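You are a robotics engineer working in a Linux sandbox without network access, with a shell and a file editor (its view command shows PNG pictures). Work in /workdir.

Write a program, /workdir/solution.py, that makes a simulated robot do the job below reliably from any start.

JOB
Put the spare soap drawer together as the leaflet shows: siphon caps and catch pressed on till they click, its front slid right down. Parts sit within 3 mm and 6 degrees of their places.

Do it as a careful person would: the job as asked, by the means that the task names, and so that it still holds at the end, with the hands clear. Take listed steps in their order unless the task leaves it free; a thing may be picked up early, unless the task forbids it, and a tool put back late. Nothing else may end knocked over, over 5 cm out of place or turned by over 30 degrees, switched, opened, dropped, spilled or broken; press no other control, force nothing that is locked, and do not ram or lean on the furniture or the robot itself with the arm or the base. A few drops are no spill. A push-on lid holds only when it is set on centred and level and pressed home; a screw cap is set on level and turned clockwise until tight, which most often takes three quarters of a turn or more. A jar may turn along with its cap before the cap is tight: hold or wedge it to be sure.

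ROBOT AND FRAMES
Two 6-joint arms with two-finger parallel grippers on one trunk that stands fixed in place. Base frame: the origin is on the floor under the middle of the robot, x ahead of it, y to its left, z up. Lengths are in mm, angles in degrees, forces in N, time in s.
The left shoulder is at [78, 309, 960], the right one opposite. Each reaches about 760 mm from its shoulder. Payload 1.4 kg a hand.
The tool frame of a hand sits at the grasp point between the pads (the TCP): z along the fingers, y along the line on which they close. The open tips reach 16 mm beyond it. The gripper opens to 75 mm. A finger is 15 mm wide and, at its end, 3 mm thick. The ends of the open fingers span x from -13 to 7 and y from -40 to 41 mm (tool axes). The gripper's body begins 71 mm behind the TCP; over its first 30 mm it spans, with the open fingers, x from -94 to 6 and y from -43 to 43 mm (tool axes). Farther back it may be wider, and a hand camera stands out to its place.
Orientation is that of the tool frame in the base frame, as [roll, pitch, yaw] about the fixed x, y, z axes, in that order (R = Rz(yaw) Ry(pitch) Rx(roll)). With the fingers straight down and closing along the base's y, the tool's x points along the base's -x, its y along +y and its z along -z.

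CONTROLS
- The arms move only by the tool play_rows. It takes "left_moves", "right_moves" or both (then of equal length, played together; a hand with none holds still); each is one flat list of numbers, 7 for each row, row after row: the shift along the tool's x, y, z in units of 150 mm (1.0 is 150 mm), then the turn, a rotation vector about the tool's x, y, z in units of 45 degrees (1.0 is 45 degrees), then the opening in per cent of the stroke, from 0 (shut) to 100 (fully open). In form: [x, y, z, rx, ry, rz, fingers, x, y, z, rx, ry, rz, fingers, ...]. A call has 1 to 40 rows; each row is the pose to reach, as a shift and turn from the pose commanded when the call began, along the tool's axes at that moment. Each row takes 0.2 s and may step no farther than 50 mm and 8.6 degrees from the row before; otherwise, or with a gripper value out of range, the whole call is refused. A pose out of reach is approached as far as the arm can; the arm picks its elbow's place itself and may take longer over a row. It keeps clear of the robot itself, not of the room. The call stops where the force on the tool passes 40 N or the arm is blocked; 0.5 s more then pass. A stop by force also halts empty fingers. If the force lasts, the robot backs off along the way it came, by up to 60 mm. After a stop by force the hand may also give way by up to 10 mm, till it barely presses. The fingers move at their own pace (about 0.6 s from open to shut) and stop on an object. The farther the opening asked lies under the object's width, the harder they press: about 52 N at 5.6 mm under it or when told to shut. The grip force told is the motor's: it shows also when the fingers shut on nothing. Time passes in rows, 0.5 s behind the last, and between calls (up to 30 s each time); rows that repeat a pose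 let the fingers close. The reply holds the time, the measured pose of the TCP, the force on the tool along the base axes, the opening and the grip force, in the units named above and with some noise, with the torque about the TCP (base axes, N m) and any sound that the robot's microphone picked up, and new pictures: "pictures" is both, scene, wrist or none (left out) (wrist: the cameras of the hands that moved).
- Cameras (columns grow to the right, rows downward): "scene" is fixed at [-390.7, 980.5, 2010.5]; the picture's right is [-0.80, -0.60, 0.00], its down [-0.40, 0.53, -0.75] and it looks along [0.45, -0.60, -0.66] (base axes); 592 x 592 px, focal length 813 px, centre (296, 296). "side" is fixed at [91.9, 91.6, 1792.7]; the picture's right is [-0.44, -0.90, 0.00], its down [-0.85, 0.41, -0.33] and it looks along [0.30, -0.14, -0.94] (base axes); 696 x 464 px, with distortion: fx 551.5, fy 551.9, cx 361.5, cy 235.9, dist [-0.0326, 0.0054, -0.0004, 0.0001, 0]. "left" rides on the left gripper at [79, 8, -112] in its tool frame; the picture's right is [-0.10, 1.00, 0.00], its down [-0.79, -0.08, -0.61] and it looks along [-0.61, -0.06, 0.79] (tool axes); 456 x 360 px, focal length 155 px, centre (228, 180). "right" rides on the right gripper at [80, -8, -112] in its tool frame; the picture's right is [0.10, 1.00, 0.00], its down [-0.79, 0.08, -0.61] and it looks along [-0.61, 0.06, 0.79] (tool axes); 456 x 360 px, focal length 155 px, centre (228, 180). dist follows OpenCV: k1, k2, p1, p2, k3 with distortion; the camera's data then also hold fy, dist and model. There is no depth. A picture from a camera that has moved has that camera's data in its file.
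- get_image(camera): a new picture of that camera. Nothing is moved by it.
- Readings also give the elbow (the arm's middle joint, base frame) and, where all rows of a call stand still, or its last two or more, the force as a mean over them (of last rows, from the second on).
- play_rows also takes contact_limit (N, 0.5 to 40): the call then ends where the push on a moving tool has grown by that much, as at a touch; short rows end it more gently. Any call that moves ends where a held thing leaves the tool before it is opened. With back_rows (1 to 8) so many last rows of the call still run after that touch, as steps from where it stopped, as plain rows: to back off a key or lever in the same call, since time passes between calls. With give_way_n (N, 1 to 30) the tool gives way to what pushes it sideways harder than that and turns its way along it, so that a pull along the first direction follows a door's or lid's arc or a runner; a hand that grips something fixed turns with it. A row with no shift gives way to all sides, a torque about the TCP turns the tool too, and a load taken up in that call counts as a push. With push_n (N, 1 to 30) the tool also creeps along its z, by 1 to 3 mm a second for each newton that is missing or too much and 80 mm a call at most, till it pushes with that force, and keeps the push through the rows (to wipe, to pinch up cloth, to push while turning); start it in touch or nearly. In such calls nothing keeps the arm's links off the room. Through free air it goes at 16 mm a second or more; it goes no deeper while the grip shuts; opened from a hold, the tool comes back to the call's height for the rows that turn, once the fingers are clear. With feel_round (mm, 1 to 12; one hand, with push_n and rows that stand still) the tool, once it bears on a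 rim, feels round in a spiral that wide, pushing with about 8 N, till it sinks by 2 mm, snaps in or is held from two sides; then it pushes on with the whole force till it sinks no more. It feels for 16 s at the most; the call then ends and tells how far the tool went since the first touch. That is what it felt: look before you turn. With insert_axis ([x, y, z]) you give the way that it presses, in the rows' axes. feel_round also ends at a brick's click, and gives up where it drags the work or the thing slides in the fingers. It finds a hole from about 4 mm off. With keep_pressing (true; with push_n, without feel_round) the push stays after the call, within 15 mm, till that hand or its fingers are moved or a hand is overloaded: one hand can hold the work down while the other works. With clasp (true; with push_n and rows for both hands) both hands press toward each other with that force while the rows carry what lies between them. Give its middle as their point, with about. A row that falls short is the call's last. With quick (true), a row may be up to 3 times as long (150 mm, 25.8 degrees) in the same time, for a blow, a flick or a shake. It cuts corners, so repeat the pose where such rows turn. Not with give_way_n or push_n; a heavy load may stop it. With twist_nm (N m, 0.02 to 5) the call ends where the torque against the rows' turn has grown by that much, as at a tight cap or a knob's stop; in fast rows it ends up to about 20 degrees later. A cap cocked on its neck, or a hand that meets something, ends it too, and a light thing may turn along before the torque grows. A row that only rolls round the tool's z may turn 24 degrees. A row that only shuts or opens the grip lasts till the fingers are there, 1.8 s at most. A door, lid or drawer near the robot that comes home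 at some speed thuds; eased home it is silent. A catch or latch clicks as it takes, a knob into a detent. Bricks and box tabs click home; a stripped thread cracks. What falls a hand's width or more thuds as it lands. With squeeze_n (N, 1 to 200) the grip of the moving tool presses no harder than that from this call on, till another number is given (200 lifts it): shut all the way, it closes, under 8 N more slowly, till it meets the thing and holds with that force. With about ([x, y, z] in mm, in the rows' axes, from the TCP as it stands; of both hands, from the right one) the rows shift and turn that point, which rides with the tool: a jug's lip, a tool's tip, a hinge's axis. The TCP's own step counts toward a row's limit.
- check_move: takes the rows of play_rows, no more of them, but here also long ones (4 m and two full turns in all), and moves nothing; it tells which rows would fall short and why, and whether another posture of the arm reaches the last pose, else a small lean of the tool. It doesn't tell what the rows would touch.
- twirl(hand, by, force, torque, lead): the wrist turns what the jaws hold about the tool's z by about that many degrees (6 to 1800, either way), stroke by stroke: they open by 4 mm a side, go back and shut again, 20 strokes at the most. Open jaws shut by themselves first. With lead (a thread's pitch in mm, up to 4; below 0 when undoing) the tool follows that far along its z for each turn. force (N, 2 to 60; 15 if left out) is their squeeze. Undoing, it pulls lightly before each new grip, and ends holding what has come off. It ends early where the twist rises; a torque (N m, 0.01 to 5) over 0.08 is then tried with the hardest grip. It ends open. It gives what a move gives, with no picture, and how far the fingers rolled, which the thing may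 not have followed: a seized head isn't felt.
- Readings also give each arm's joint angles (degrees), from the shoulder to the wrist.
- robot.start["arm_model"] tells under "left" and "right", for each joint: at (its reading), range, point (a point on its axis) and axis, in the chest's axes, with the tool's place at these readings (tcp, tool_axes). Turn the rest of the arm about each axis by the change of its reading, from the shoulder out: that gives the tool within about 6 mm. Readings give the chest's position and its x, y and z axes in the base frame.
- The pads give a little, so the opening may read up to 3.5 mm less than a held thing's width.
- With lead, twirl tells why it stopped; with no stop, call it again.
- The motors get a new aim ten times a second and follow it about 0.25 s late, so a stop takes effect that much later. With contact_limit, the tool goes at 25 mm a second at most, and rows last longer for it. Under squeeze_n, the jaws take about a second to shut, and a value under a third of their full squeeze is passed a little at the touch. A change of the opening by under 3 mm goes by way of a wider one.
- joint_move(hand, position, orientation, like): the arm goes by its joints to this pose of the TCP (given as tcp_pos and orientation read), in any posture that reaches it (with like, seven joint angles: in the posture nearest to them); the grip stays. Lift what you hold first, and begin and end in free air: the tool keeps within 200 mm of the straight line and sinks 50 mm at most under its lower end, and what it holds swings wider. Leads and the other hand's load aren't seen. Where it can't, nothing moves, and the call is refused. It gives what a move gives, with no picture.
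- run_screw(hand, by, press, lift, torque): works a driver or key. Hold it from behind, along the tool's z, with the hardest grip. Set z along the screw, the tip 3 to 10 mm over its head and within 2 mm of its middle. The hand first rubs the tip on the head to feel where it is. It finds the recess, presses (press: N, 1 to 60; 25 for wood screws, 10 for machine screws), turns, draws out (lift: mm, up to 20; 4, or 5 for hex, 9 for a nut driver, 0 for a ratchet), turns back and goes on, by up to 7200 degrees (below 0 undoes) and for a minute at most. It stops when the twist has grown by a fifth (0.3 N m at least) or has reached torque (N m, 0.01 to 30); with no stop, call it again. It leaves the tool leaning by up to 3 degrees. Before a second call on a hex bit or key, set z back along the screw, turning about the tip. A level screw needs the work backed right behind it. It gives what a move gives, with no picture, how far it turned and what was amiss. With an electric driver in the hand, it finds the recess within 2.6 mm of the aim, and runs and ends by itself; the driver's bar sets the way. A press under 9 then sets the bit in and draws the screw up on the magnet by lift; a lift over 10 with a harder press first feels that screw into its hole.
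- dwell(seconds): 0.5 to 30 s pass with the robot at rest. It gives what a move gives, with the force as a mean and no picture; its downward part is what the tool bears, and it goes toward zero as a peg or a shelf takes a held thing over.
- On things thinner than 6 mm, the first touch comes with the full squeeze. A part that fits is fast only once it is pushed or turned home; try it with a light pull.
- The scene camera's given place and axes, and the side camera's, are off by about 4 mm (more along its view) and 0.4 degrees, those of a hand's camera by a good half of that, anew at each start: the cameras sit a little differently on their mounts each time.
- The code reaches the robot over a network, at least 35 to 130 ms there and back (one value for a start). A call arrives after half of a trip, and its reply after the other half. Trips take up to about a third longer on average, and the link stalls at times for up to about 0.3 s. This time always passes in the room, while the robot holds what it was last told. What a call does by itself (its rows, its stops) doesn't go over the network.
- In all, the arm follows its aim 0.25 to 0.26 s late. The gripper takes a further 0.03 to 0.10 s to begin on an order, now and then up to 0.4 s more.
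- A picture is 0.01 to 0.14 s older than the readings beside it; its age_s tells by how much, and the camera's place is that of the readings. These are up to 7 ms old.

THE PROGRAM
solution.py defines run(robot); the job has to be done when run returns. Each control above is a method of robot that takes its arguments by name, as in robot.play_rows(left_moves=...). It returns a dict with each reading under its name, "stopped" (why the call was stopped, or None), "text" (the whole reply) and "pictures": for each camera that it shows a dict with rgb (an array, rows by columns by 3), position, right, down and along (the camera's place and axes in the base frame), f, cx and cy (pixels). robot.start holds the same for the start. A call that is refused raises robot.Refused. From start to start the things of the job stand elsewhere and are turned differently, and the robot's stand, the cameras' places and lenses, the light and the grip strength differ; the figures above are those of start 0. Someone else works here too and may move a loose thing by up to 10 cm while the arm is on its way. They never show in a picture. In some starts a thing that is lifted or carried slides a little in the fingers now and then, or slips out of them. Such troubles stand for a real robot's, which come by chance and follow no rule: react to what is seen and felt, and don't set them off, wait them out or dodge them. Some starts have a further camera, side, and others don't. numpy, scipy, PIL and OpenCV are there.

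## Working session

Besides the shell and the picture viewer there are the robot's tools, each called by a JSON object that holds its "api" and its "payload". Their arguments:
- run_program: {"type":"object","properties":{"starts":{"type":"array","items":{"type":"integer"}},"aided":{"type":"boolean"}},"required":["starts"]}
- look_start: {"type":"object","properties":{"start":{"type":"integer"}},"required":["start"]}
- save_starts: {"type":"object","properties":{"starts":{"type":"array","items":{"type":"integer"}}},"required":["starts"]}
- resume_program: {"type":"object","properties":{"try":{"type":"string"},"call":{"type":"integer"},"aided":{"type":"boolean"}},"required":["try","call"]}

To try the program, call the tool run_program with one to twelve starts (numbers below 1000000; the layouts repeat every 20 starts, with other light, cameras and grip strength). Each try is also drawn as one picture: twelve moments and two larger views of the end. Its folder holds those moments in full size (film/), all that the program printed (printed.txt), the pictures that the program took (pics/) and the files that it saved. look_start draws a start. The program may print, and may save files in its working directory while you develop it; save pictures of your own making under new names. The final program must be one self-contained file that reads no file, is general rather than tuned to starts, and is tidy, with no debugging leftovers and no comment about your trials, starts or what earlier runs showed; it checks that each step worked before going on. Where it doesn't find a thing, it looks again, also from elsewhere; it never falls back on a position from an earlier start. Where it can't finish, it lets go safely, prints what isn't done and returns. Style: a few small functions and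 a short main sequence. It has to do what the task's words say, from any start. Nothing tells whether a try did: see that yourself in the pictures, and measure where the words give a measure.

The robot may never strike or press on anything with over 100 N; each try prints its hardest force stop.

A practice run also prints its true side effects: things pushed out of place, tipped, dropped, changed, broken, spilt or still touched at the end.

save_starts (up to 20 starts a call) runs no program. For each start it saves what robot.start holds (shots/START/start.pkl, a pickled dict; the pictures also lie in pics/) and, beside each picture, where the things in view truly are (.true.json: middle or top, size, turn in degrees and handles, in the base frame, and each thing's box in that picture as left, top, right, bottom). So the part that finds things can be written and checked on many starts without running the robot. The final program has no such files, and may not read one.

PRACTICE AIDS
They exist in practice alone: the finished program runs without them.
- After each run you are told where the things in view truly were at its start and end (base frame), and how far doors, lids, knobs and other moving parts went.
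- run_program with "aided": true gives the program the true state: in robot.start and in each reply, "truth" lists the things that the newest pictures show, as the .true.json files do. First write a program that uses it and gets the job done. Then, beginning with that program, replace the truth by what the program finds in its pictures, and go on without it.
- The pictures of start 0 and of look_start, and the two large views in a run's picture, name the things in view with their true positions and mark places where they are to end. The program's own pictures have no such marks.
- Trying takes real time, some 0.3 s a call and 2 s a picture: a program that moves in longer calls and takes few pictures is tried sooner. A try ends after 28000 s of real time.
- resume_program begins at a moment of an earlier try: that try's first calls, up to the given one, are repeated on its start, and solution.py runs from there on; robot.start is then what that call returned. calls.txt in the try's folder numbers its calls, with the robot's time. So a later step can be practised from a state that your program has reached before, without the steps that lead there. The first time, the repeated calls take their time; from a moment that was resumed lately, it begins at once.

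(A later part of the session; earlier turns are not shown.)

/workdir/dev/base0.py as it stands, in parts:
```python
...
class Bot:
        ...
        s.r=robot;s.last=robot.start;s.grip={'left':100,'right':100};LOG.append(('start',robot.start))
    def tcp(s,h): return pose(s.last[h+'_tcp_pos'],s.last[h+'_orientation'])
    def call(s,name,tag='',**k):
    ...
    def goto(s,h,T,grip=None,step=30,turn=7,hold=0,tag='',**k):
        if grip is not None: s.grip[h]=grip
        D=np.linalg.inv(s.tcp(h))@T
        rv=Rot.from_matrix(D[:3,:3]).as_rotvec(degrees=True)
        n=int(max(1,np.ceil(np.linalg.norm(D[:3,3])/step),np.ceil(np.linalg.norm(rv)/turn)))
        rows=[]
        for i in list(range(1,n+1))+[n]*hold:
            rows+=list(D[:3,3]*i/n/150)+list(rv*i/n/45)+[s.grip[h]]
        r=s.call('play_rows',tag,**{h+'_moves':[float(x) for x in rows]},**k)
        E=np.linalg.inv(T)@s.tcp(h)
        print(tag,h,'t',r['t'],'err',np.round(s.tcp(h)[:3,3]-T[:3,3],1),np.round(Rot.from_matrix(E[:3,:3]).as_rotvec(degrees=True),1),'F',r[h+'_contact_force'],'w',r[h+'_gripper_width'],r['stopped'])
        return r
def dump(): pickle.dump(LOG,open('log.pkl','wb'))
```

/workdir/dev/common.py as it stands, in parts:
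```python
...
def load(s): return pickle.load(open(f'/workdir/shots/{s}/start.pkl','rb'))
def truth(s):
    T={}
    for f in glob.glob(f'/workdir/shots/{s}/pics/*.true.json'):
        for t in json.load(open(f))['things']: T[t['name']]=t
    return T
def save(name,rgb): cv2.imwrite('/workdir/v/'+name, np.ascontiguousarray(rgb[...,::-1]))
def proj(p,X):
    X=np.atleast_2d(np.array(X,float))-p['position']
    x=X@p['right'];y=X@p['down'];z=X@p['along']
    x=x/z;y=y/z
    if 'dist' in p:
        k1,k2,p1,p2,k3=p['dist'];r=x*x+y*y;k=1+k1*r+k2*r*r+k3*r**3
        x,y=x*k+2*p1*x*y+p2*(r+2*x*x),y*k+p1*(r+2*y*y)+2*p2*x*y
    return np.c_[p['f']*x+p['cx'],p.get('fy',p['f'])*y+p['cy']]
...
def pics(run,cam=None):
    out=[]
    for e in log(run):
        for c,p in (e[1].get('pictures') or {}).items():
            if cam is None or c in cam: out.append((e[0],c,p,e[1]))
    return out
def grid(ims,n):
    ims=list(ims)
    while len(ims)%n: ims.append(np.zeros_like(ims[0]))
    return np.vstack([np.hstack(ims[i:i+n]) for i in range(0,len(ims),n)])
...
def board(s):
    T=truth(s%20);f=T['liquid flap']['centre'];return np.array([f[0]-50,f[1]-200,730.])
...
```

View /workdir/v/a.png

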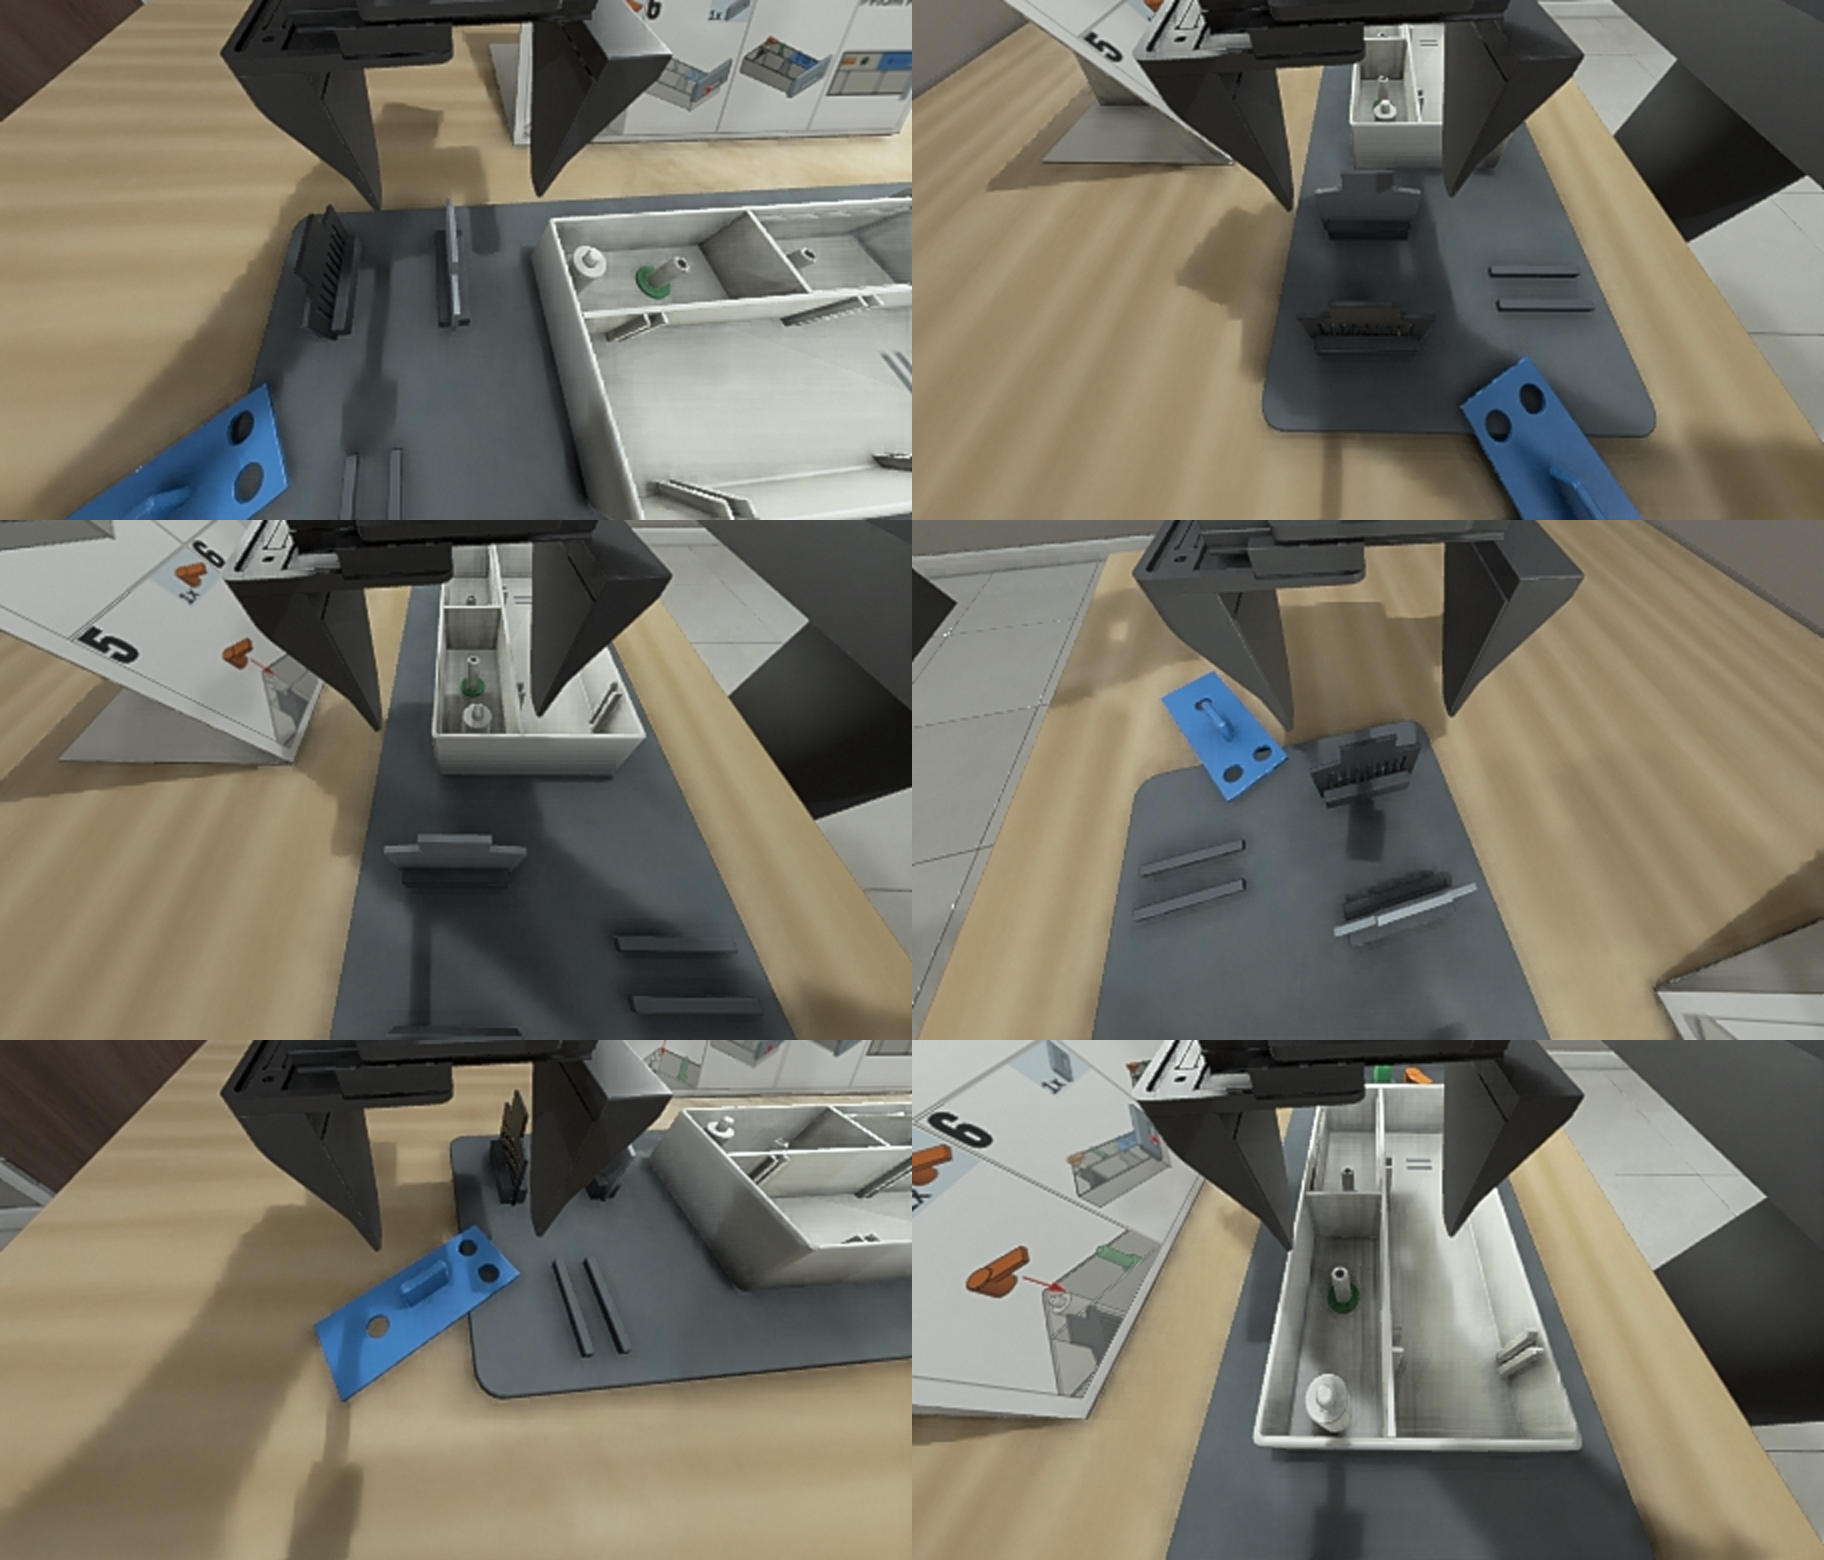

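View /workdir/v/b.png

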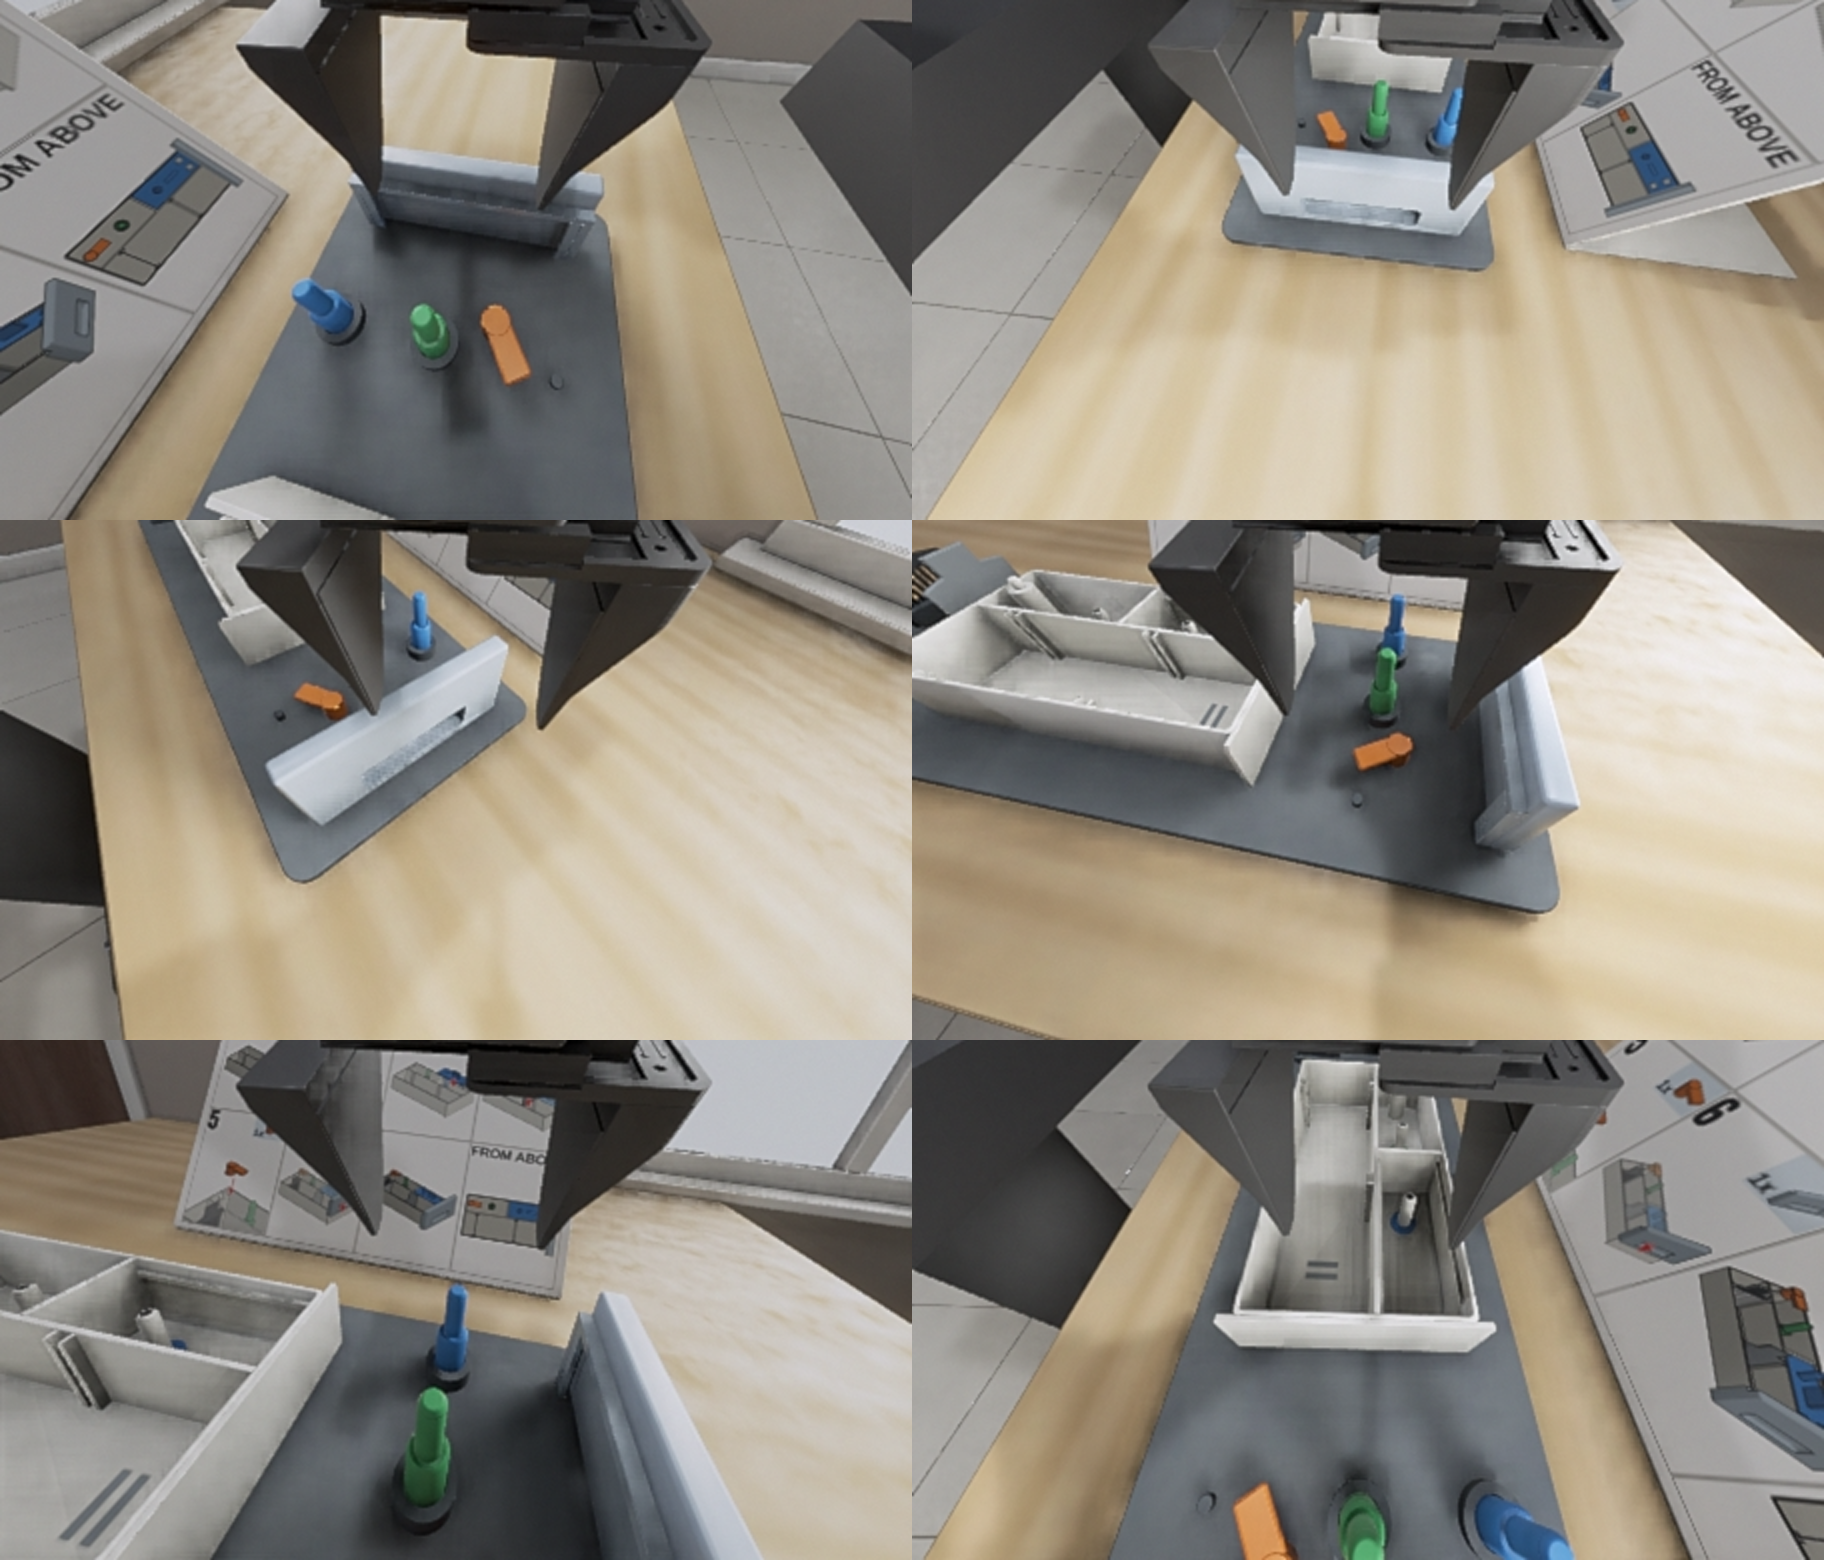

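```bash
cd /workdir/dev; cat > vis.py <<'E'
import cv2
import numpy as np
from scipy.spatial import ConvexHull
from scipy.spatial.transform import Rotation

inv, norm = np.linalg.inv, np.linalg.norm


def pose(position=(0, 0, 0), turn=(0, 0, 0)):
    """4 x 4 pose from a position and a rotation vector in degrees."""
    T = np.eye(4)
    T[:3, :3] = Rotation.from_rotvec(turn, degrees=True).as_matrix()
    T[:3, 3] = position
    return T


def turn_of(T):
    return Rotation.from_matrix(T[:3, :3]).as_rotvec(degrees=True)


def apply(T, points):
    return np.asarray(points, float) @ T[:3, :3].T + T[:3, 3]


def nudged(T, step):
    """T shifted by step[:3] and turned about its own origin by step[3:], in outer axes."""
    return pose(T[:3, 3] + step[:3], step[3:]) @ pose(turn=turn_of(T))


def change(T0, T1):
    """The step that nudges T0 into T1."""
    return np.r_[T1[:3, 3] - T0[:3, 3], turn_of(T1 @ inv(T0))]


class Solid:
    """Convex piece of a model. The sides of a round one count as one face."""

    def __init__(self, corners, rounded=False):
        self.corners = np.array(corners, float)
        hull = ConvexHull(self.corners)
        self.planes, face = np.unique(hull.equations.round(4) + 0.0, axis=0, return_inverse=True)
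        self.faces = np.array([hash(self.corners.tobytes() if rounded and abs(p[2]) < 0.9 else p.tobytes())
                               for p in self.planes])
        self.edges = np.array([[*np.delete(hull.simplices[i], k), face[i], face[j]]
                               for i, others in enumerate(hull.neighbors)
                               for k, j in enumerate(others) if face[i] < face[j]])


def box(xs, ys, zs):
    return Solid([(x, y, z) for x in xs for y in ys for z in zs])


def rod(x, y, radius, zs, sides=16):
    angles = np.arange(sides) * 2 * np.pi / sides
    return Solid([(x + radius * np.cos(a), y + radius * np.sin(a), z) for a in angles for z in zs], True)


class View:
    """One picture, with its camera's pose T."""
    BLUR = 1.0

    def __init__(self, picture, T):
        self.rgb, self.T = picture["rgb"], T
        self.f = np.array([picture["f"], picture.get("fy", picture["f"])])
        self.centre = np.array([picture["cx"], picture["cy"]])
        self.size = np.array(self.rgb.shape[1::-1])
        self.dist = np.array(picture.get("dist", [0, 0]))[:2]
        smooth = cv2.GaussianBlur(self.rgb.astype(np.float32), (0, 0), 0.6)
        self.slopes = [cv2.Scharr(smooth, -1, *d, scale=1 / 32) for d in ((1, 0), (0, 1))]

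    def project(self, points):
        local = apply(inv(self.T), points)
        return local[..., :2] / np.maximum(local[..., 2:], 1) * self.f + self.centre

    def sample(self, image, pixels):
        r2 = (((pixels - self.centre) / self.f) ** 2).sum(-1, keepdims=True)
        pixels = self.centre + (pixels - self.centre) * (1 + r2 * (self.dist[0] + r2 * self.dist[1])) - 0.5
        return cv2.remap(image, pixels.astype(np.float32), None, cv2.INTER_CUBIC)

    def cast(self, scene, pixels):
        """Face label, inverse depth and index in the scene of what each pixel shows."""
        rays = np.c_[(pixels - self.centre) / self.f, np.ones(len(pixels))]
        u, v = pixels.T.copy()
        label, near, owner = np.zeros(len(rays), int), np.zeros(len(rays)), np.full(len(rays), -1)
        for index, (solids, T) in enumerate(scene):
            eye = inv(T) @ self.T
            for solid in solids:
                outline = self.project(apply(T, solid.corners))
                (u0, v0), (u1, v1) = outline.min(0), outline.max(0)
                inside = np.flatnonzero((u > u0) & (u < u1) & (v > v0) & (v < v1))
                planes = solid.planes @ eye
                front = planes[:, 3] > 0
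                if len(inside) and front.any():
                    depth = -(planes[:, :3] / planes[:, 3:]) @ rays[inside].T
                    entry = depth[front].min(0)
                    hit = entry > np.maximum(depth[~front].max(0), near[inside])
                    label[inside[hit]] = solid.faces[front][depth[front][:, hit].argmin(0)] ^ index
                    near[inside[hit]], owner[inside[hit]] = entry[hit], index
        return label, near, owner

    def edge_points(self, scene, index, spacing=4.0, source=None):
        """Points on the visible edges of one body, with their normals in the picture."""
        solids, T = scene[index]
        ends = []
        for k, solid in enumerate(solids):
            a, b, left, right = solid.edges.T
            front = solid.planes @ inv(T) @ self.T[:, 3] > 0
            shown = (front[left] != front[right]) | (front[left] & (solid.faces[left] != solid.faces[right]))
            ends.append(np.stack([solid.corners[a[shown]], solid.corners[b[shown]]], 1))
            if source is not None: source.append(np.c_[np.full(shown.sum(), k), a[shown], b[shown]])
        ends = apply(T, np.concatenate(ends))
        spans = np.diff(self.project(ends), axis=1)[:, 0]
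        counts = np.clip(np.ceil(norm(spans, axis=1) / spacing), 1, 150).astype(int)
        edge = np.repeat(np.arange(len(ends)), counts)
        along = (np.concatenate([np.arange(n) for n in counts]) + 0.5) / counts[edge]
        points = ends[edge, 0] + along[:, None] * (ends[edge, 1] - ends[edge, 0])
        pixels, depth = self.project(points), apply(inv(self.T), points)[:, 2]
        normals = self.project(points + 1e-3 * (ends[edge, 1] - ends[edge, 0])) - pixels
        normals = normals[:, ::-1] * [1, -1] / (norm(normals, axis=1, keepdims=True) + 1e-12)
        keep = np.flatnonzero((depth > 20) & ((pixels > 5) & (pixels < self.size - 5)).all(1))
        sides = [self.cast(scene, pixels[keep] + s * normals[keep]) for s in (-0.05, 0.05)]
        keep = keep[(sides[0][0] != sides[1][0]) & (np.maximum(sides[0][1], sides[1][1]) * (depth[keep] - 1.0) < 1)]
        if source is not None: source[:] = [np.concatenate(source)[edge[keep]], along[keep]]
        return points[keep], normals[keep]

    def edge_scores(self, scene, points, normals, shifts):
        """How well the picture, shifted along each normal, shows the run of faces expected there."""
        pixels = self.project(points)
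        across = np.arange(-3.375, 3.4, 0.25)
        label = self.cast(scene, (pixels[:, None] + across[:, None] * normals[:, None]).reshape(-1, 2))[0]
        steps = np.diff(label.reshape(len(points), -1)) != 0
        places = np.where(steps, across[1:] - 0.125, np.inf)
        places = np.take_along_axis(places, np.abs(places).argsort(1)[:, :3], 1)
        used = np.isfinite(places)
        places = np.where(used, places, 0)
        where = pixels[:, None, None] + (places[..., None] + shifts)[..., None] * normals[:, None, None]
        slope = sum(self.sample(s, where.reshape(len(points), -1, 2)) * normals[:, k, None, None]
                    for k, s in enumerate(self.slopes))
        slope = slope.reshape(len(points), 3, -1) * used[..., None]
        overlap = np.exp(-(places[:, None] - places[..., None]) ** 2 / (4 * self.BLUR ** 2))
        overlap = overlap * used[:, None] * used[..., None] + 0.1 * np.eye(3)
        energy = (slope * (inv(overlap) @ slope)).reshape(len(points), 3, len(shifts), 3).sum((1, 3))
        return np.sqrt(energy / 3), 1 / used.sum(1).clip(1)

    def jacobian(self, points, normals, origin):
        """Pixels that each edge moves along its normal for each mm and degree of a nudge about origin."""
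        local = apply(inv(self.T), points)
        pull = np.c_[normals * self.f, -(normals * self.f * local[:, :2]).sum(1) / local[:, 2]] / local[:, 2:]
        pull = pull @ self.T[:3, :3].T
        return np.c_[pull, np.radians(np.cross(points - origin, pull))]


def best_peaks(scores, shifts, expected, width):
    """Place and strength of the likeliest peak in each row of scores."""
    middle = scores[:, 1:-1]
    peak = (middle >= scores[:, :-2]) & (middle > scores[:, 2:])
    merit = peak * middle / (middle + 8) * np.exp(-0.5 * ((shifts[1:-1] - expected[:, None]) / width) ** 2)
    row, k = np.arange(len(scores)), merit.argmax(1) + 1
    before, top, after = scores[row, k - 1], scores[row, k], scores[row, k + 1]
    fraction = np.clip(0.5 * (before - after) / np.minimum(before - 2 * top + after, -1e-6), -0.5, 0.5)
    return shifts[k] + fraction * (shifts[1] - shifts[0]), top * (merit.max(1) > 0)


def solve(J, scores, share, shifts, prior, pull):
    """Robust step that brings edges onto peaks; prior is an information matrix centred on pull."""
    step, reach = np.zeros(J.shape[1]), shifts[-1]
    for width in np.geomspace(max(reach / 1.5, 0.8), 0.7, 10):
        found, strength = best_peaks(scores, shifts, J @ step, width)
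        miss = found - J @ step
        weight = share * strength ** 2 / (strength ** 2 + 9) / (1 + (miss / (0.6 * width)) ** 2) ** 2
        information = (J.T * weight) @ J / (0.9 * width) ** 2
        step = np.linalg.solve(information + prior, J.T @ (weight * found) / (0.9 * width) ** 2 + prior @ pull)
    matched = (np.abs(found - J @ step) < 0.6) & (strength > 1.5)
    return step, information, matched, weight, found


def fit_camera(view, scene, spread, reaches=(5, 2, 2)):
    """Moves the camera till the edges of the scene's first body lie on the picture's. Gives the share that do."""
    start, prior = view.T, np.diag(np.array(spread, float) ** -2)
    for reach in reaches:
        shifts = np.arange(-reach, reach + 0.1, 0.5)
        points, normals = view.edge_points(scene, 0)
        if len(points) < 10:
            return 0.0
        scores, share = view.edge_scores(scene, points, normals, shifts)
        J = -view.jacobian(points, normals, view.T[:3, 3])
        step, information, matched, _, _ = solve(J, scores, share, shifts, prior, change(view.T, start))
        view.T = nudged(view.T, step)
    view.information = information
    return matched.mean()
E
cat > model.py <<'E'
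from vis import *
P0=dict(w=64.5,t=2.5,h=62,y0=-119,y1=140,dx=12.5,cy=10,fl=2.5,fw=74,fy0=-123,fy1=-120,fh=64,fz=0,bz=0,bw=110,bl=320,br=12,bt=10,
 px=38,pg=60,pb=-22,pr=4.5,ph=38,dr=10,dh=4,qx=38,qy=124,qr=9,qh=58,sr=4,sh=68,s1=-20,s2=100,sg=2.5,st=2.5,sd=5,sz=58,lz=52,lw=4,mx=-25,my=-63,ml=11,mw=2,mg=4.5,ml0=110)
def slab(hx,hy,r,zs):
    a=np.radians(np.linspace(0,90,5))
    return Solid([(sx*(hx-r+r*np.cos(t)),sy*(hy-r+r*np.sin(t)),z) for sx in(-1,1) for sy in(-1,1) for t in a for z in zs],True)
def drawer(p):
    g=type('o',(),p);w,t,h=g.w,g.t,g.h;z=(g.bz,h);Y=(g.y0,g.y1)
    S=[box((-w,-w+t),Y,z),box((w-t,w),Y,z),box((-w,w),(g.y0,g.y0+t),z),box((-w,w),(g.y1-t,g.y1),z),
       box((g.dx-t/2,g.dx+t/2),Y,z),box((g.dx,w),(g.cy-t/2,g.cy+t/2),z),box((-w,w),Y,(g.bz,g.fl)),
       box((-g.fw,g.fw),(g.fy0,g.fy1),(g.fz,g.fh)),slab(g.bw,g.bl,g.br,(-g.bt,0))]
    for y in (g.pg,g.pb): S+=[rod(g.px,y,g.pr,(1,g.ph)),rod(g.px,y,g.dr,(1,g.dh))]
    S+=[rod(g.qx,g.qy,g.qr,(1,g.qh)),rod(g.qx,g.qy,g.sr,(g.qh-1,g.sh))]
    for y in (g.s1,g.s2):
        for s in(-1,1):
            for xs in ((-w+t-1,-w+t+g.sd),(g.dx-t/2-g.sd,g.dx)): S.append(box(xs,(y+s*g.sg,y+s*(g.sg+g.st)),(1,g.sz)))
    for s in(-1,1): S.append(box((g.mx-g.ml,g.mx+g.ml),(g.my+s*g.mg-g.mw,g.my+s*g.mg+g.mw),(1,g.fl+.1)))
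    return S
def cam(p,origin):
    T=np.eye(4);T[:3,:3]=Rotation.from_matrix(np.c_[p['right'],p['down'],p['along']]).as_matrix();T[:3,3]=p['position']-origin
    return T
def draw(v,scene,idx=None,k=3,col=(255,0,0),crop=None,flip=False,spacing=2):
    im=cv2.resize(v.rgb,None,fx=k,fy=k,interpolation=cv2.INTER_CUBIC)
    for i in (range(len(scene)) if idx is None else idx):
        P,n=v.edge_points(scene,i,spacing)
        q=v.project(P);r2=(((q-v.centre)/v.f)**2).sum(-1,keepdims=True)
        q=v.centre+(q-v.centre)*(1+r2*(v.dist[0]+r2*v.dist[1]))
        for x,y in q*k: im[int(y),int(x)]=col
    if crop: im=im[crop[1]*k:crop[3]*k,crop[0]*k:crop[2]*k]
    return np.ascontiguousarray(im[::-1,::-1]) if flip else im
def tcp(r,h):
    T=np.eye(4);T[:3,:3]=Rotation.from_euler('xyz',r[h+'_orientation'],degrees=True).as_matrix();T[:3,3]=r[h+'_tcp_pos'];return T
def gripper(w):
    S=[box((-94,6),(-45,45),(-110,-69)),box((-80,-10),(-35,35),(-250,-100))]
    for s in(-1,1):
        S.append(Solid([(x,s*(w/2+y),z) for x,y,z in [(-13,-1,17),(7,-1,17),(7,4,17),(-13,4,17),(7,-1,-72),(7,28,-72),(-94,-1,-72),(-94,28,-72)]]))
    return S
E
cat > t1.py <<'E'
from common import *
from model import *
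import time
D=drawer(P0);ims=[]
for run,s,h,ids in[(4,12,'right',(3,15)),(4,12,'left',(2,13))]:
  P=pics(run,[h])
  for i in ids:
    _,c,p,r=P[i];O=board(s)
    v=View(p,cam(p,O));T=tcp(r,h);T[:3,3]-=O;X=inv(v.T)@T
    T0=v.T;t=time.time()
    for re in(24,12,6,3,2):
        sc=[(D,np.eye(4)),(gripper(75),v.T@X)]
        q=fit_camera(v,sc,[10]*3+[5]*3,(re,))
    print(q,change(T0,v.T).round(1),time.time()-t)
    ims.append(draw(v,[(D,np.eye(4)),(gripper(75),v.T@X)],k=2,flip=True))
save('a.png',grid(ims,2))
E
python3 t1.py
```

```text
0.773286467486819 [-1.7 -2.5 -1.6 -1.5 -1.4  5. ] 0.40157341957092285
0.7209302325581395 [ 6.   7.   1.6 -0.1 -2.8  4.5] 0.2847025394439697
0.7590361445783133 [-2.1  0.2  1.8 -1.5 -1.4  1.4] 0.4032003879547119
0.6379781420765027 [ 2.4  4.  -1.1 -1.9  0.6  1.4] 0.34040379524230957
```

View /workdir/v/a.png

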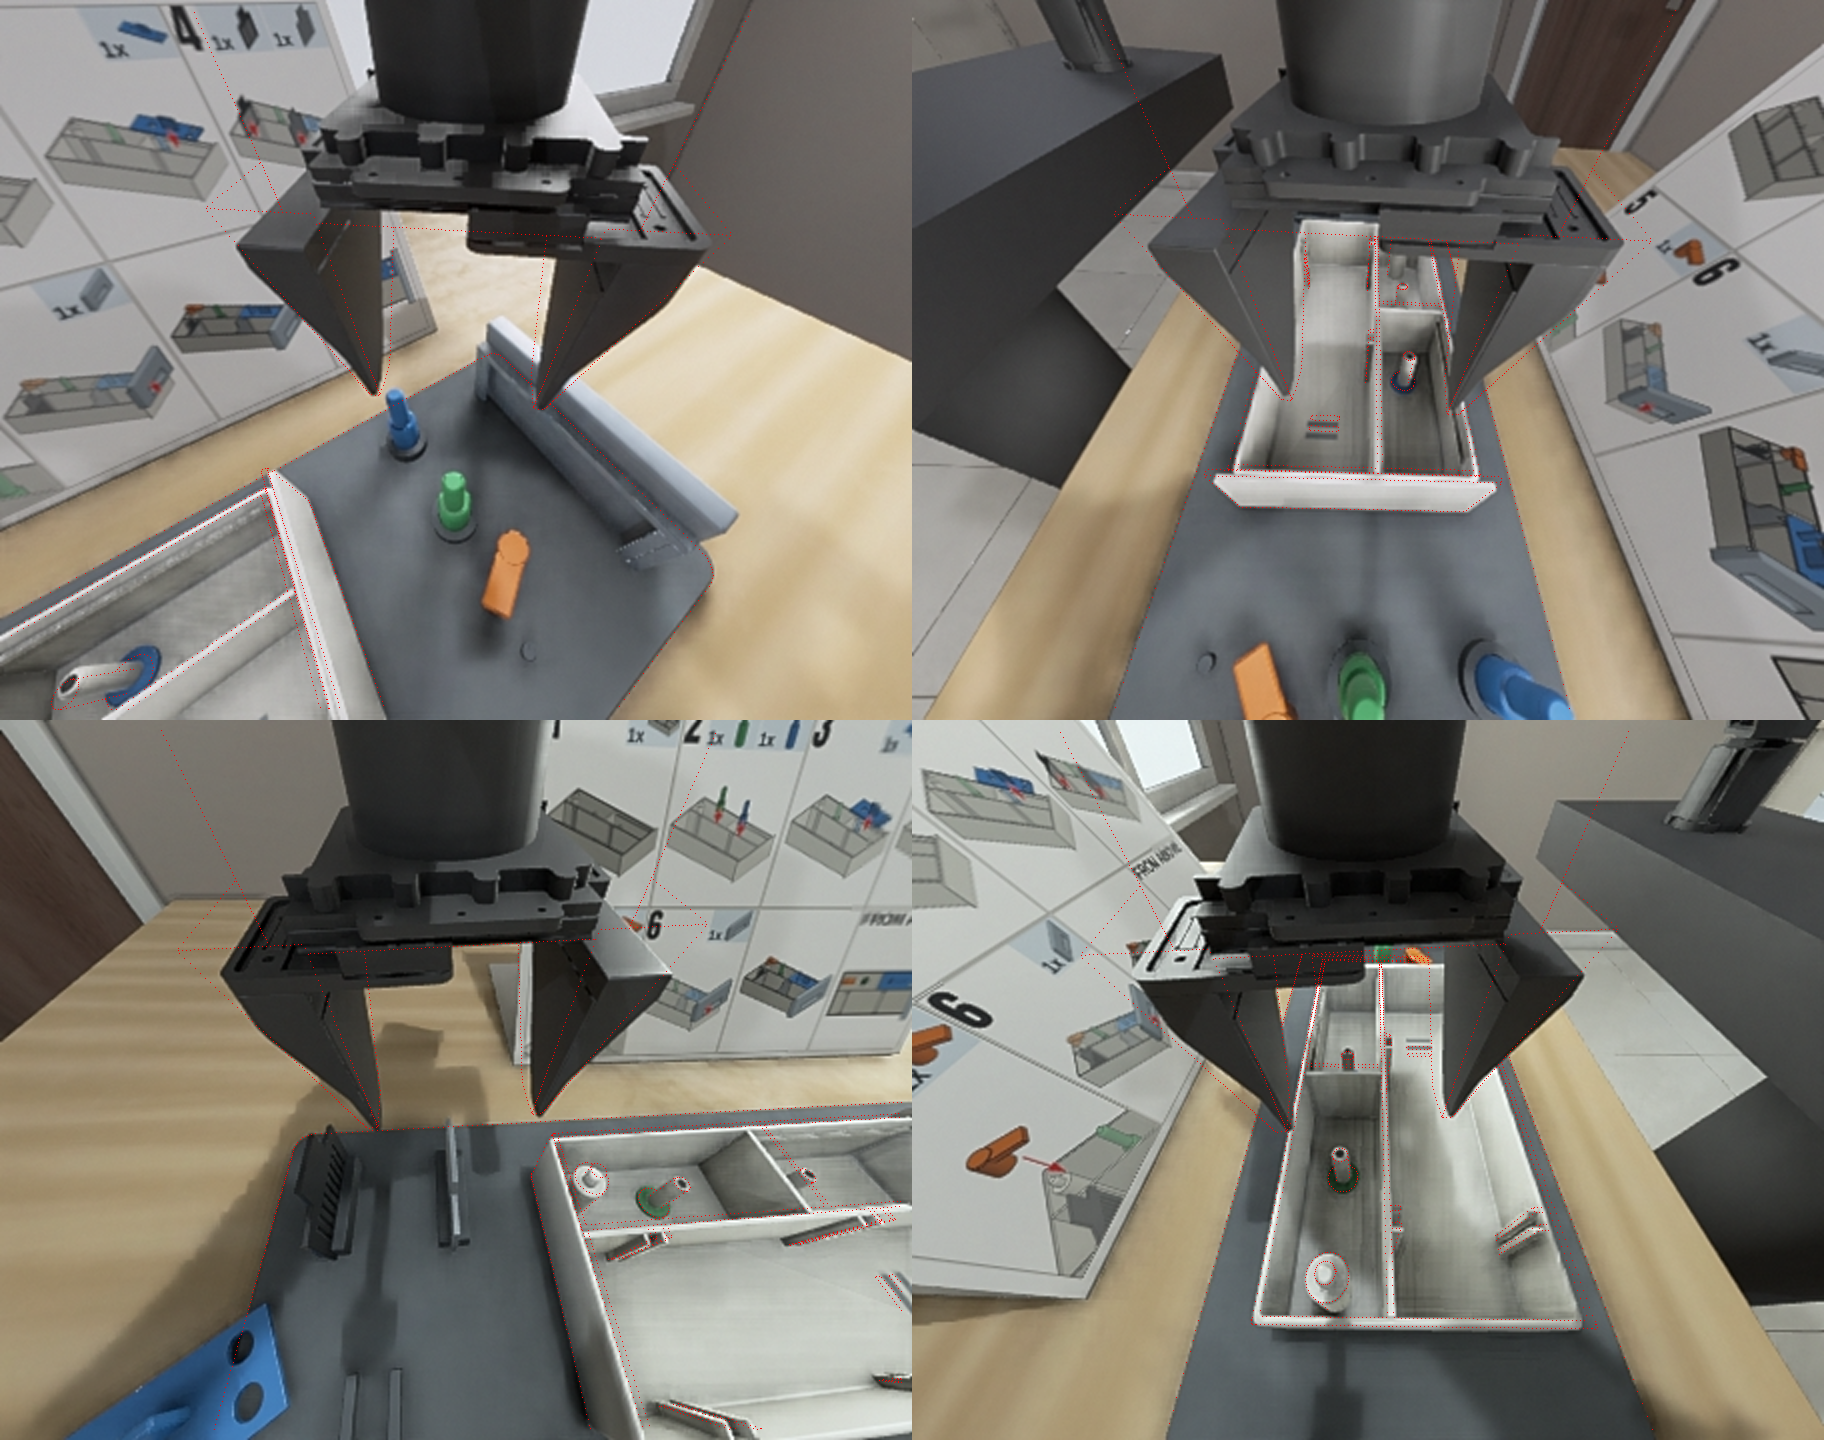

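```bash
cd /workdir/dev; cat >> model.py <<'E'

P0.update(dict(cr=9.3,ch=38,cs=5.5,ct=69,rr=14,rh=7, kr=9,kh=18,kl=32,kw=7,kz=14,kt=18, fpw=34.5,fph=60,ftw=16,fth=74,fpt=1.5,hg=2.2,ht=6,hh=18,hw=28,
  ol=62,ow=24.5,ot=3,ofl=18,ofw=3,ofh=28,ofx=0,oh1=-32,oh2=48,ohy=12,ohr=7.5,ohr2=7.5,
  gw=82,gh=78,g0=-12,g1=2,g2=12,gi=66,go=79,gt=68,gb=63,g3=8, rx=-50,ry1=190,ry2=210,rl=30,rw=2.5,rz=5))
def G(p): return type('o',(),p)
def cap(p): g=G(p);return [rod(0,0,g.cr,(0,g.ch)),rod(0,0,g.cs,(g.ch-1,g.ct))]
def catch(p): g=G(p);return [rod(0,0,g.kr,(0,g.kh)),box((0,g.kl),(-g.kw,g.kw),(g.kz,g.kt))]
def plate(p): g=G(p);return [box((-g.fpt,g.fpt),(-g.fpw,g.fpw),(0,g.fph)),box((-g.fpt,g.fpt),(-g.ftw,g.ftw),(g.fph-1,g.fth))]
def cover(p):
    g=G(p);return [box((-g.ol,g.ol),(-g.ow,g.ow),(0,g.ot)),box((g.ofx-g.ofl,g.ofx+g.ofl),(-g.ofw,g.ofw),(1,g.ofh)),rod(g.oh1,0,g.ohr,(1,g.ot+.05)),rod(g.oh2,g.ohy,g.ohr2,(1,g.ot+.05)),rod(g.oh2,-g.ohy,g.ohr2,(1,g.ot+.05))]
def front(p):
    g=G(p);S=[box((-g.g1,-g.g0),(-g.gw,g.gw),(0,g.gh)),box((-g.g3,0),(-g.go,g.go),(g.gb,g.gt))]
    for s in(-1,1): S.append(box((-g.g2,0),(s*g.gi,s*g.go),(0,g.gt)))
    return S
def fixtures(p):
    g=G(p);S=[rod(x,-200,g.rr,(-1,g.rh)) for x in(5,70)]
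    for y in(200,275):
        for s in(-1,1): S.append(box((50-g.hw,50+g.hw),(y+s*g.hg,y+s*(g.hg+g.ht)),(-1,g.hh)))
    for y in (g.ry1,g.ry2): S.append(box((g.rx-g.rl,g.rx+g.rl),(y-g.rw,y+g.rw),(-1,g.rz)))
    return S
PARTS={'green siphon cap':(cap,(0,0,34.5)),'blue siphon cap':(cap,(0,0,34.5)),'release catch':(catch,(11.5,0,9)),'liquid flap':(plate,(0,0,37)),'lint comb':(plate,(0,0,37)),'softener cover':(cover,(0,0,14)),'drawer front':(front,(0,0,39))}
def truepose(t,O):
    T=pose(np.array(t['centre'])-O,(0,0,t['yaw']))@pose(-np.array(PARTS[t['name']][1]))
    if t['tilt']==0: T[2,3]=t['foot_top_z'][0]-730
    return T
E
cat > ba.py <<'E'
from common import *
from model import *
import vis,sys,os,time
def lite(on):
    if on:
        Solid._i=Solid.__init__
        def f(s,c,r=False): s.corners=np.array(c,float)
        Solid.__init__=f
    else: Solid.__init__=Solid._i
def bodies(p):
    B={'drawer':drawer(p)+fixtures(p)}
    for n,(f,_) in PARTS.items(): B[n]=f(p)
    return B
def scene_of(v,B):
    sc=[(B['drawer'],np.eye(4))]+[(B[n],T) for n,T in v.poses.items()]
    if v.X is not None: sc.append((gripper(v.w),v.T@v.X))
    return sc
def make(run,s,fixed=False):
    out=[];O=board(s);poses={n:truepose(t,O) for n,t in truth(s%20).items() if n in PARTS and t['tilt']==0}
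    items=[(c,p,None) for c,p in load(s)['pictures'].items() if c in('scene','side')] if fixed else [(c,p,r) for tag,c,p,r in pics(run,['left','right']) if tag!='start']
    for c,p,r in items:
        v=View(p,cam(p,O));v.T0=v.T;v.X=None;v.poses=poses;v.name=(run,s,c);v.r=r
        if r: T=tcp(r,c);T[:3,3]-=O;v.X=inv(v.T)@T;v.w=r[c+'_gripper_width']
        v.spread=[4]*3+[.4]*3 if fixed else [10]*3+[5]*3
        out.append(v)
    return out
def lock(V,B):
    for v in V:
        for re in((24,12,6,3,2) if v.X is not None else (10,5,2,2)): v.q=fit_camera(v,scene_of(v,B),v.spread,(re,))
def bundle(V,p,free,reach,wfix=0.3,which=None):
    B=bodies(p);lite(1);dB={k:bodies({**p,k:p[k]+.01}) for k in free};lite(0)
    stack=lambda S:np.concatenate([s.corners for s in S])
    dC={n:np.stack([(stack(dB[k][n])-stack(B[n]))/.01 for k in free],-1) for n in B}
    off={n:np.cumsum([0]+[len(s.corners) for s in B[n]]) for n in B}
    shifts=np.arange(-reach,reach+.1,.5);data=[]
    for v in V:
        sc=scene_of(v,B);rows=[]
        for i,n in enumerate(['drawer']+list(v.poses)):
            if which and n not in which: continue
            src=[];P,N=v.edge_points(sc,i,3,src)
            if len(P)<3: continue
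            (k,a,b),t=src[0].T,src[1][:,None,None]
            dP=sc[i][1][:3,:3]@(dC[n][off[n][k]+a]*(1-t)+dC[n][off[n][k]+b]*t)
            J=v.jacobian(P,N,v.T[:3,3]);S,sh=v.edge_scores(sc,P,N,shifts)
            rows.append((-J,np.einsum('ni,nik->nk',J[:,:3],dP),S,sh))
        data.append([np.concatenate(x) for x in zip(*rows)])
    dp=np.zeros(len(free));st=[np.zeros(6) for v in V]
    for width in np.geomspace(max(reach/1.5,.8),.6,8):
        H=np.eye(len(free))/3**2;g=np.zeros(len(free));keep=[];res=[]
        for v,(Jc,Jp,S,sh),s in zip(V,data,st):
            e=Jc@s+Jp@dp;f,stg=best_peaks(S,shifts,e,width);m=f-e
            w=sh*stg**2/(stg**2+9)/(1+(m/(.6*width))**2)**2/(.9*width)**2*(1 if v.X is not None else wfix)
            pr=np.diag(np.array(v.spread,float)**-2)
            A=inv((Jc.T*w)@Jc+pr);C=(Jc.T*w)@Jp;a=Jc.T@(w*f)+pr@change(v.T,v.T0)
            H+=(Jp.T*w)@Jp-C.T@A@C;g+=Jp.T@(w*f)-C.T@A@a;keep.append((A,a,C));v.q=((abs(m)<.6)&(stg>1.5)).mean();res.append(m[stg>4])
        dp=np.linalg.solve(H,g);st=[A@(a-C@dp) for A,a,C in keep]
    for v,s in zip(V,st): v.T=nudged(v.T,s)
    sd=np.sqrt(np.diag(inv(H)))
    for k,d in zip(free,dp): p[k]+=d
    print('reach',reach,'mad',np.median(abs(np.concatenate(res))).round(3),'q',np.mean([v.q for v in V]).round(3))
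    return dict(zip(free,sd))
def show(p,sd): print(' '.join(f'{k}={p[k]:.2f}({sd[k]:.2f})' for k in sd))
E
cat > t2.py <<'E'
from ba import *
V=make(3,1)+make(4,12)
for s in (0,1,4,5,7,8,10,11,12,14,16,17,18): V+=make(0,s,True)
p=dict(P0);p['my']=-66;lock(V,bodies(p))
print([round(v.q,2) for v in V])
V=[v for v in V if v.q>.5]
free=[k for k in p if k not in('bw','bz','hh','ml0','lz','lw','ct','gh','kh','fth') and k[0]!='o']
for re in(5,4,3,3,2,2,2): sd=bundle(V,p,free,re)
show(p,sd)
pickle.dump((V,p),open('ba1.pkl','wb'))
E
time python3 t2.py
```

```text
[np.float64(0.66), np.float64(0.61), np.float64(0.57), np.float64(0.52), np.float64(0.52), np.float64(0.51), np.float64(0.6), np.float64(0.62), np.float64(0.56), np.float64(0.58), np.float64(0.56), np.float64(0.52), np.float64(0.62), np.float64(0.66), np.float64(0.63), np.float64(0.56), np.float64(0.51), np.float64(0.69), np.float64(0.67), np.float64(0.58), np.float64(0.59), np.float64(0.6), np.float64(0.61), np.float64(0.71), np.float64(0.46), np.float64(0.44), np.float64(0.55), np.float64(0.63), np.float64(0.56), np.float64(0.64), np.float64(0.66), np.float64(0.64), np.float64(0.6), np.float64(0.64), np.float64(0.55), np.float64(0.77), np.float64(0.61), np.float64(0.79), np.float64(0.84), np.float64(0.73), np.float64(0.49), np.float64(0.95), np.float64(0.72), np.float64(0.77), np.float64(0.72), np.float64(0.67), np.float64(0.66), np.float64(0.58), np.float64(0.77), np.float64(0.69), np.float64(0.48), np.float64(0.45), np.float64(0.48), np.float64(0.47), np.float64(0.44), np.float64(0.71), np.float64(0.74), np.float64(0.54), np.float64(0.65), np.float64(0.66), np.float64(0.63), np.float64(0.78), np.float64(0.81), np.float64(0.7), np.float64(0.65), np.float64(0.5), np.float64(0.67), np.float64(0.71), np.float64(0.46),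 np.float64(0.65), np.float64(0.76), np.float64(0.47), np.float64(0.7), np.float64(0.67), np.float64(0.64), np.float64(0.41), np.float64(0.76), np.float64(0.5), np.float64(0.68), np.float64(0.69)]
reach 5 mad 0.355 q 0.626
reach 4 mad 0.323 q 0.653
reach 3 mad 0.305 q 0.673
reach 3 mad 0.296 q 0.685
reach 2 mad 0.281 q 0.688
reach 2 mad 0.282 q 0.69
reach 2 mad 0.281 q 0.691
w=64.45(0.02) t=1.77(0.02) h=58.86(0.04) y0=-118.93(0.05) y1=138.69(0.04) dx=11.33(0.02) cy=9.90(0.07) fl=1.75(0.12) fw=74.01(0.06) fy0=-122.90(0.05) fy1=-120.25(0.05) fh=60.33(0.06) fz=2.98(0.14) bl=319.88(0.05) br=14.61(0.17) bt=8.86(0.12) px=36.82(0.05) pg=59.81(0.07) pb=-24.52(0.08) pr=5.05(0.04) ph=39.26(0.11) dr=10.76(0.05) dh=9.57(0.18) qx=36.89(0.05) qy=123.94(0.06) qr=9.21(0.03) qh=55.50(0.11) sr=3.24(0.07) sh=64.61(0.14) s1=-21.21(0.07) s2=99.58(0.07) sg=2.60(0.05) st=2.59(0.08) sd=5.63(0.03) sz=54.92(0.09) mx=-26.01(0.09) my=-68.43(0.06) ml=11.72(0.08) mw=2.38(0.04) mg=4.82(0.04) cr=9.08(0.04) ch=37.88(0.13) cs=5.24(0.04) rr=15.16(0.04) rh=12.54(0.11) kr=9.07(0.04) kl=31.00(0.10) kw=7.58(0.05) kz=14.33(0.31) kt=17.84(0.18) fpw=33.97(0.06) fph=54.60(0.10) ftw=15.94(0.05) fpt=1.48(0.03) hg=1.92(0.05) ht=8.08(0.07) hw=29.68(0.07) gw=81.38(0.07) g0=-11.76(0.05) g1=2.64(0.05) g2=10.94(0.08) gi=67.77(0.06) go=80.95(0.08) gt=67.70(0.09) gb=64.26(0.10) g3=10.44(0.07) rx=-49.50(0.49) ry1=188.98(0.27) ry2=207.89(0.17) rl=27.80(0.49) rw=3.33(0.14) rz=0.04(0.30)/workdir/dev/vis.py:94: RuntimeWarning: divide by zero encountered in divide
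  depth = -(planes[:, :3] / planes[:, 3:]) @ rays[inside].T
/workdir/dev/vis.py:94: RuntimeWarning: invalid value encountered in matmul
  depth = -(planes[:, :3] / planes[:, 3:]) @ rays[inside].T

real	2m35.576s
user	4m5.775s
sys	0m2.689s
```

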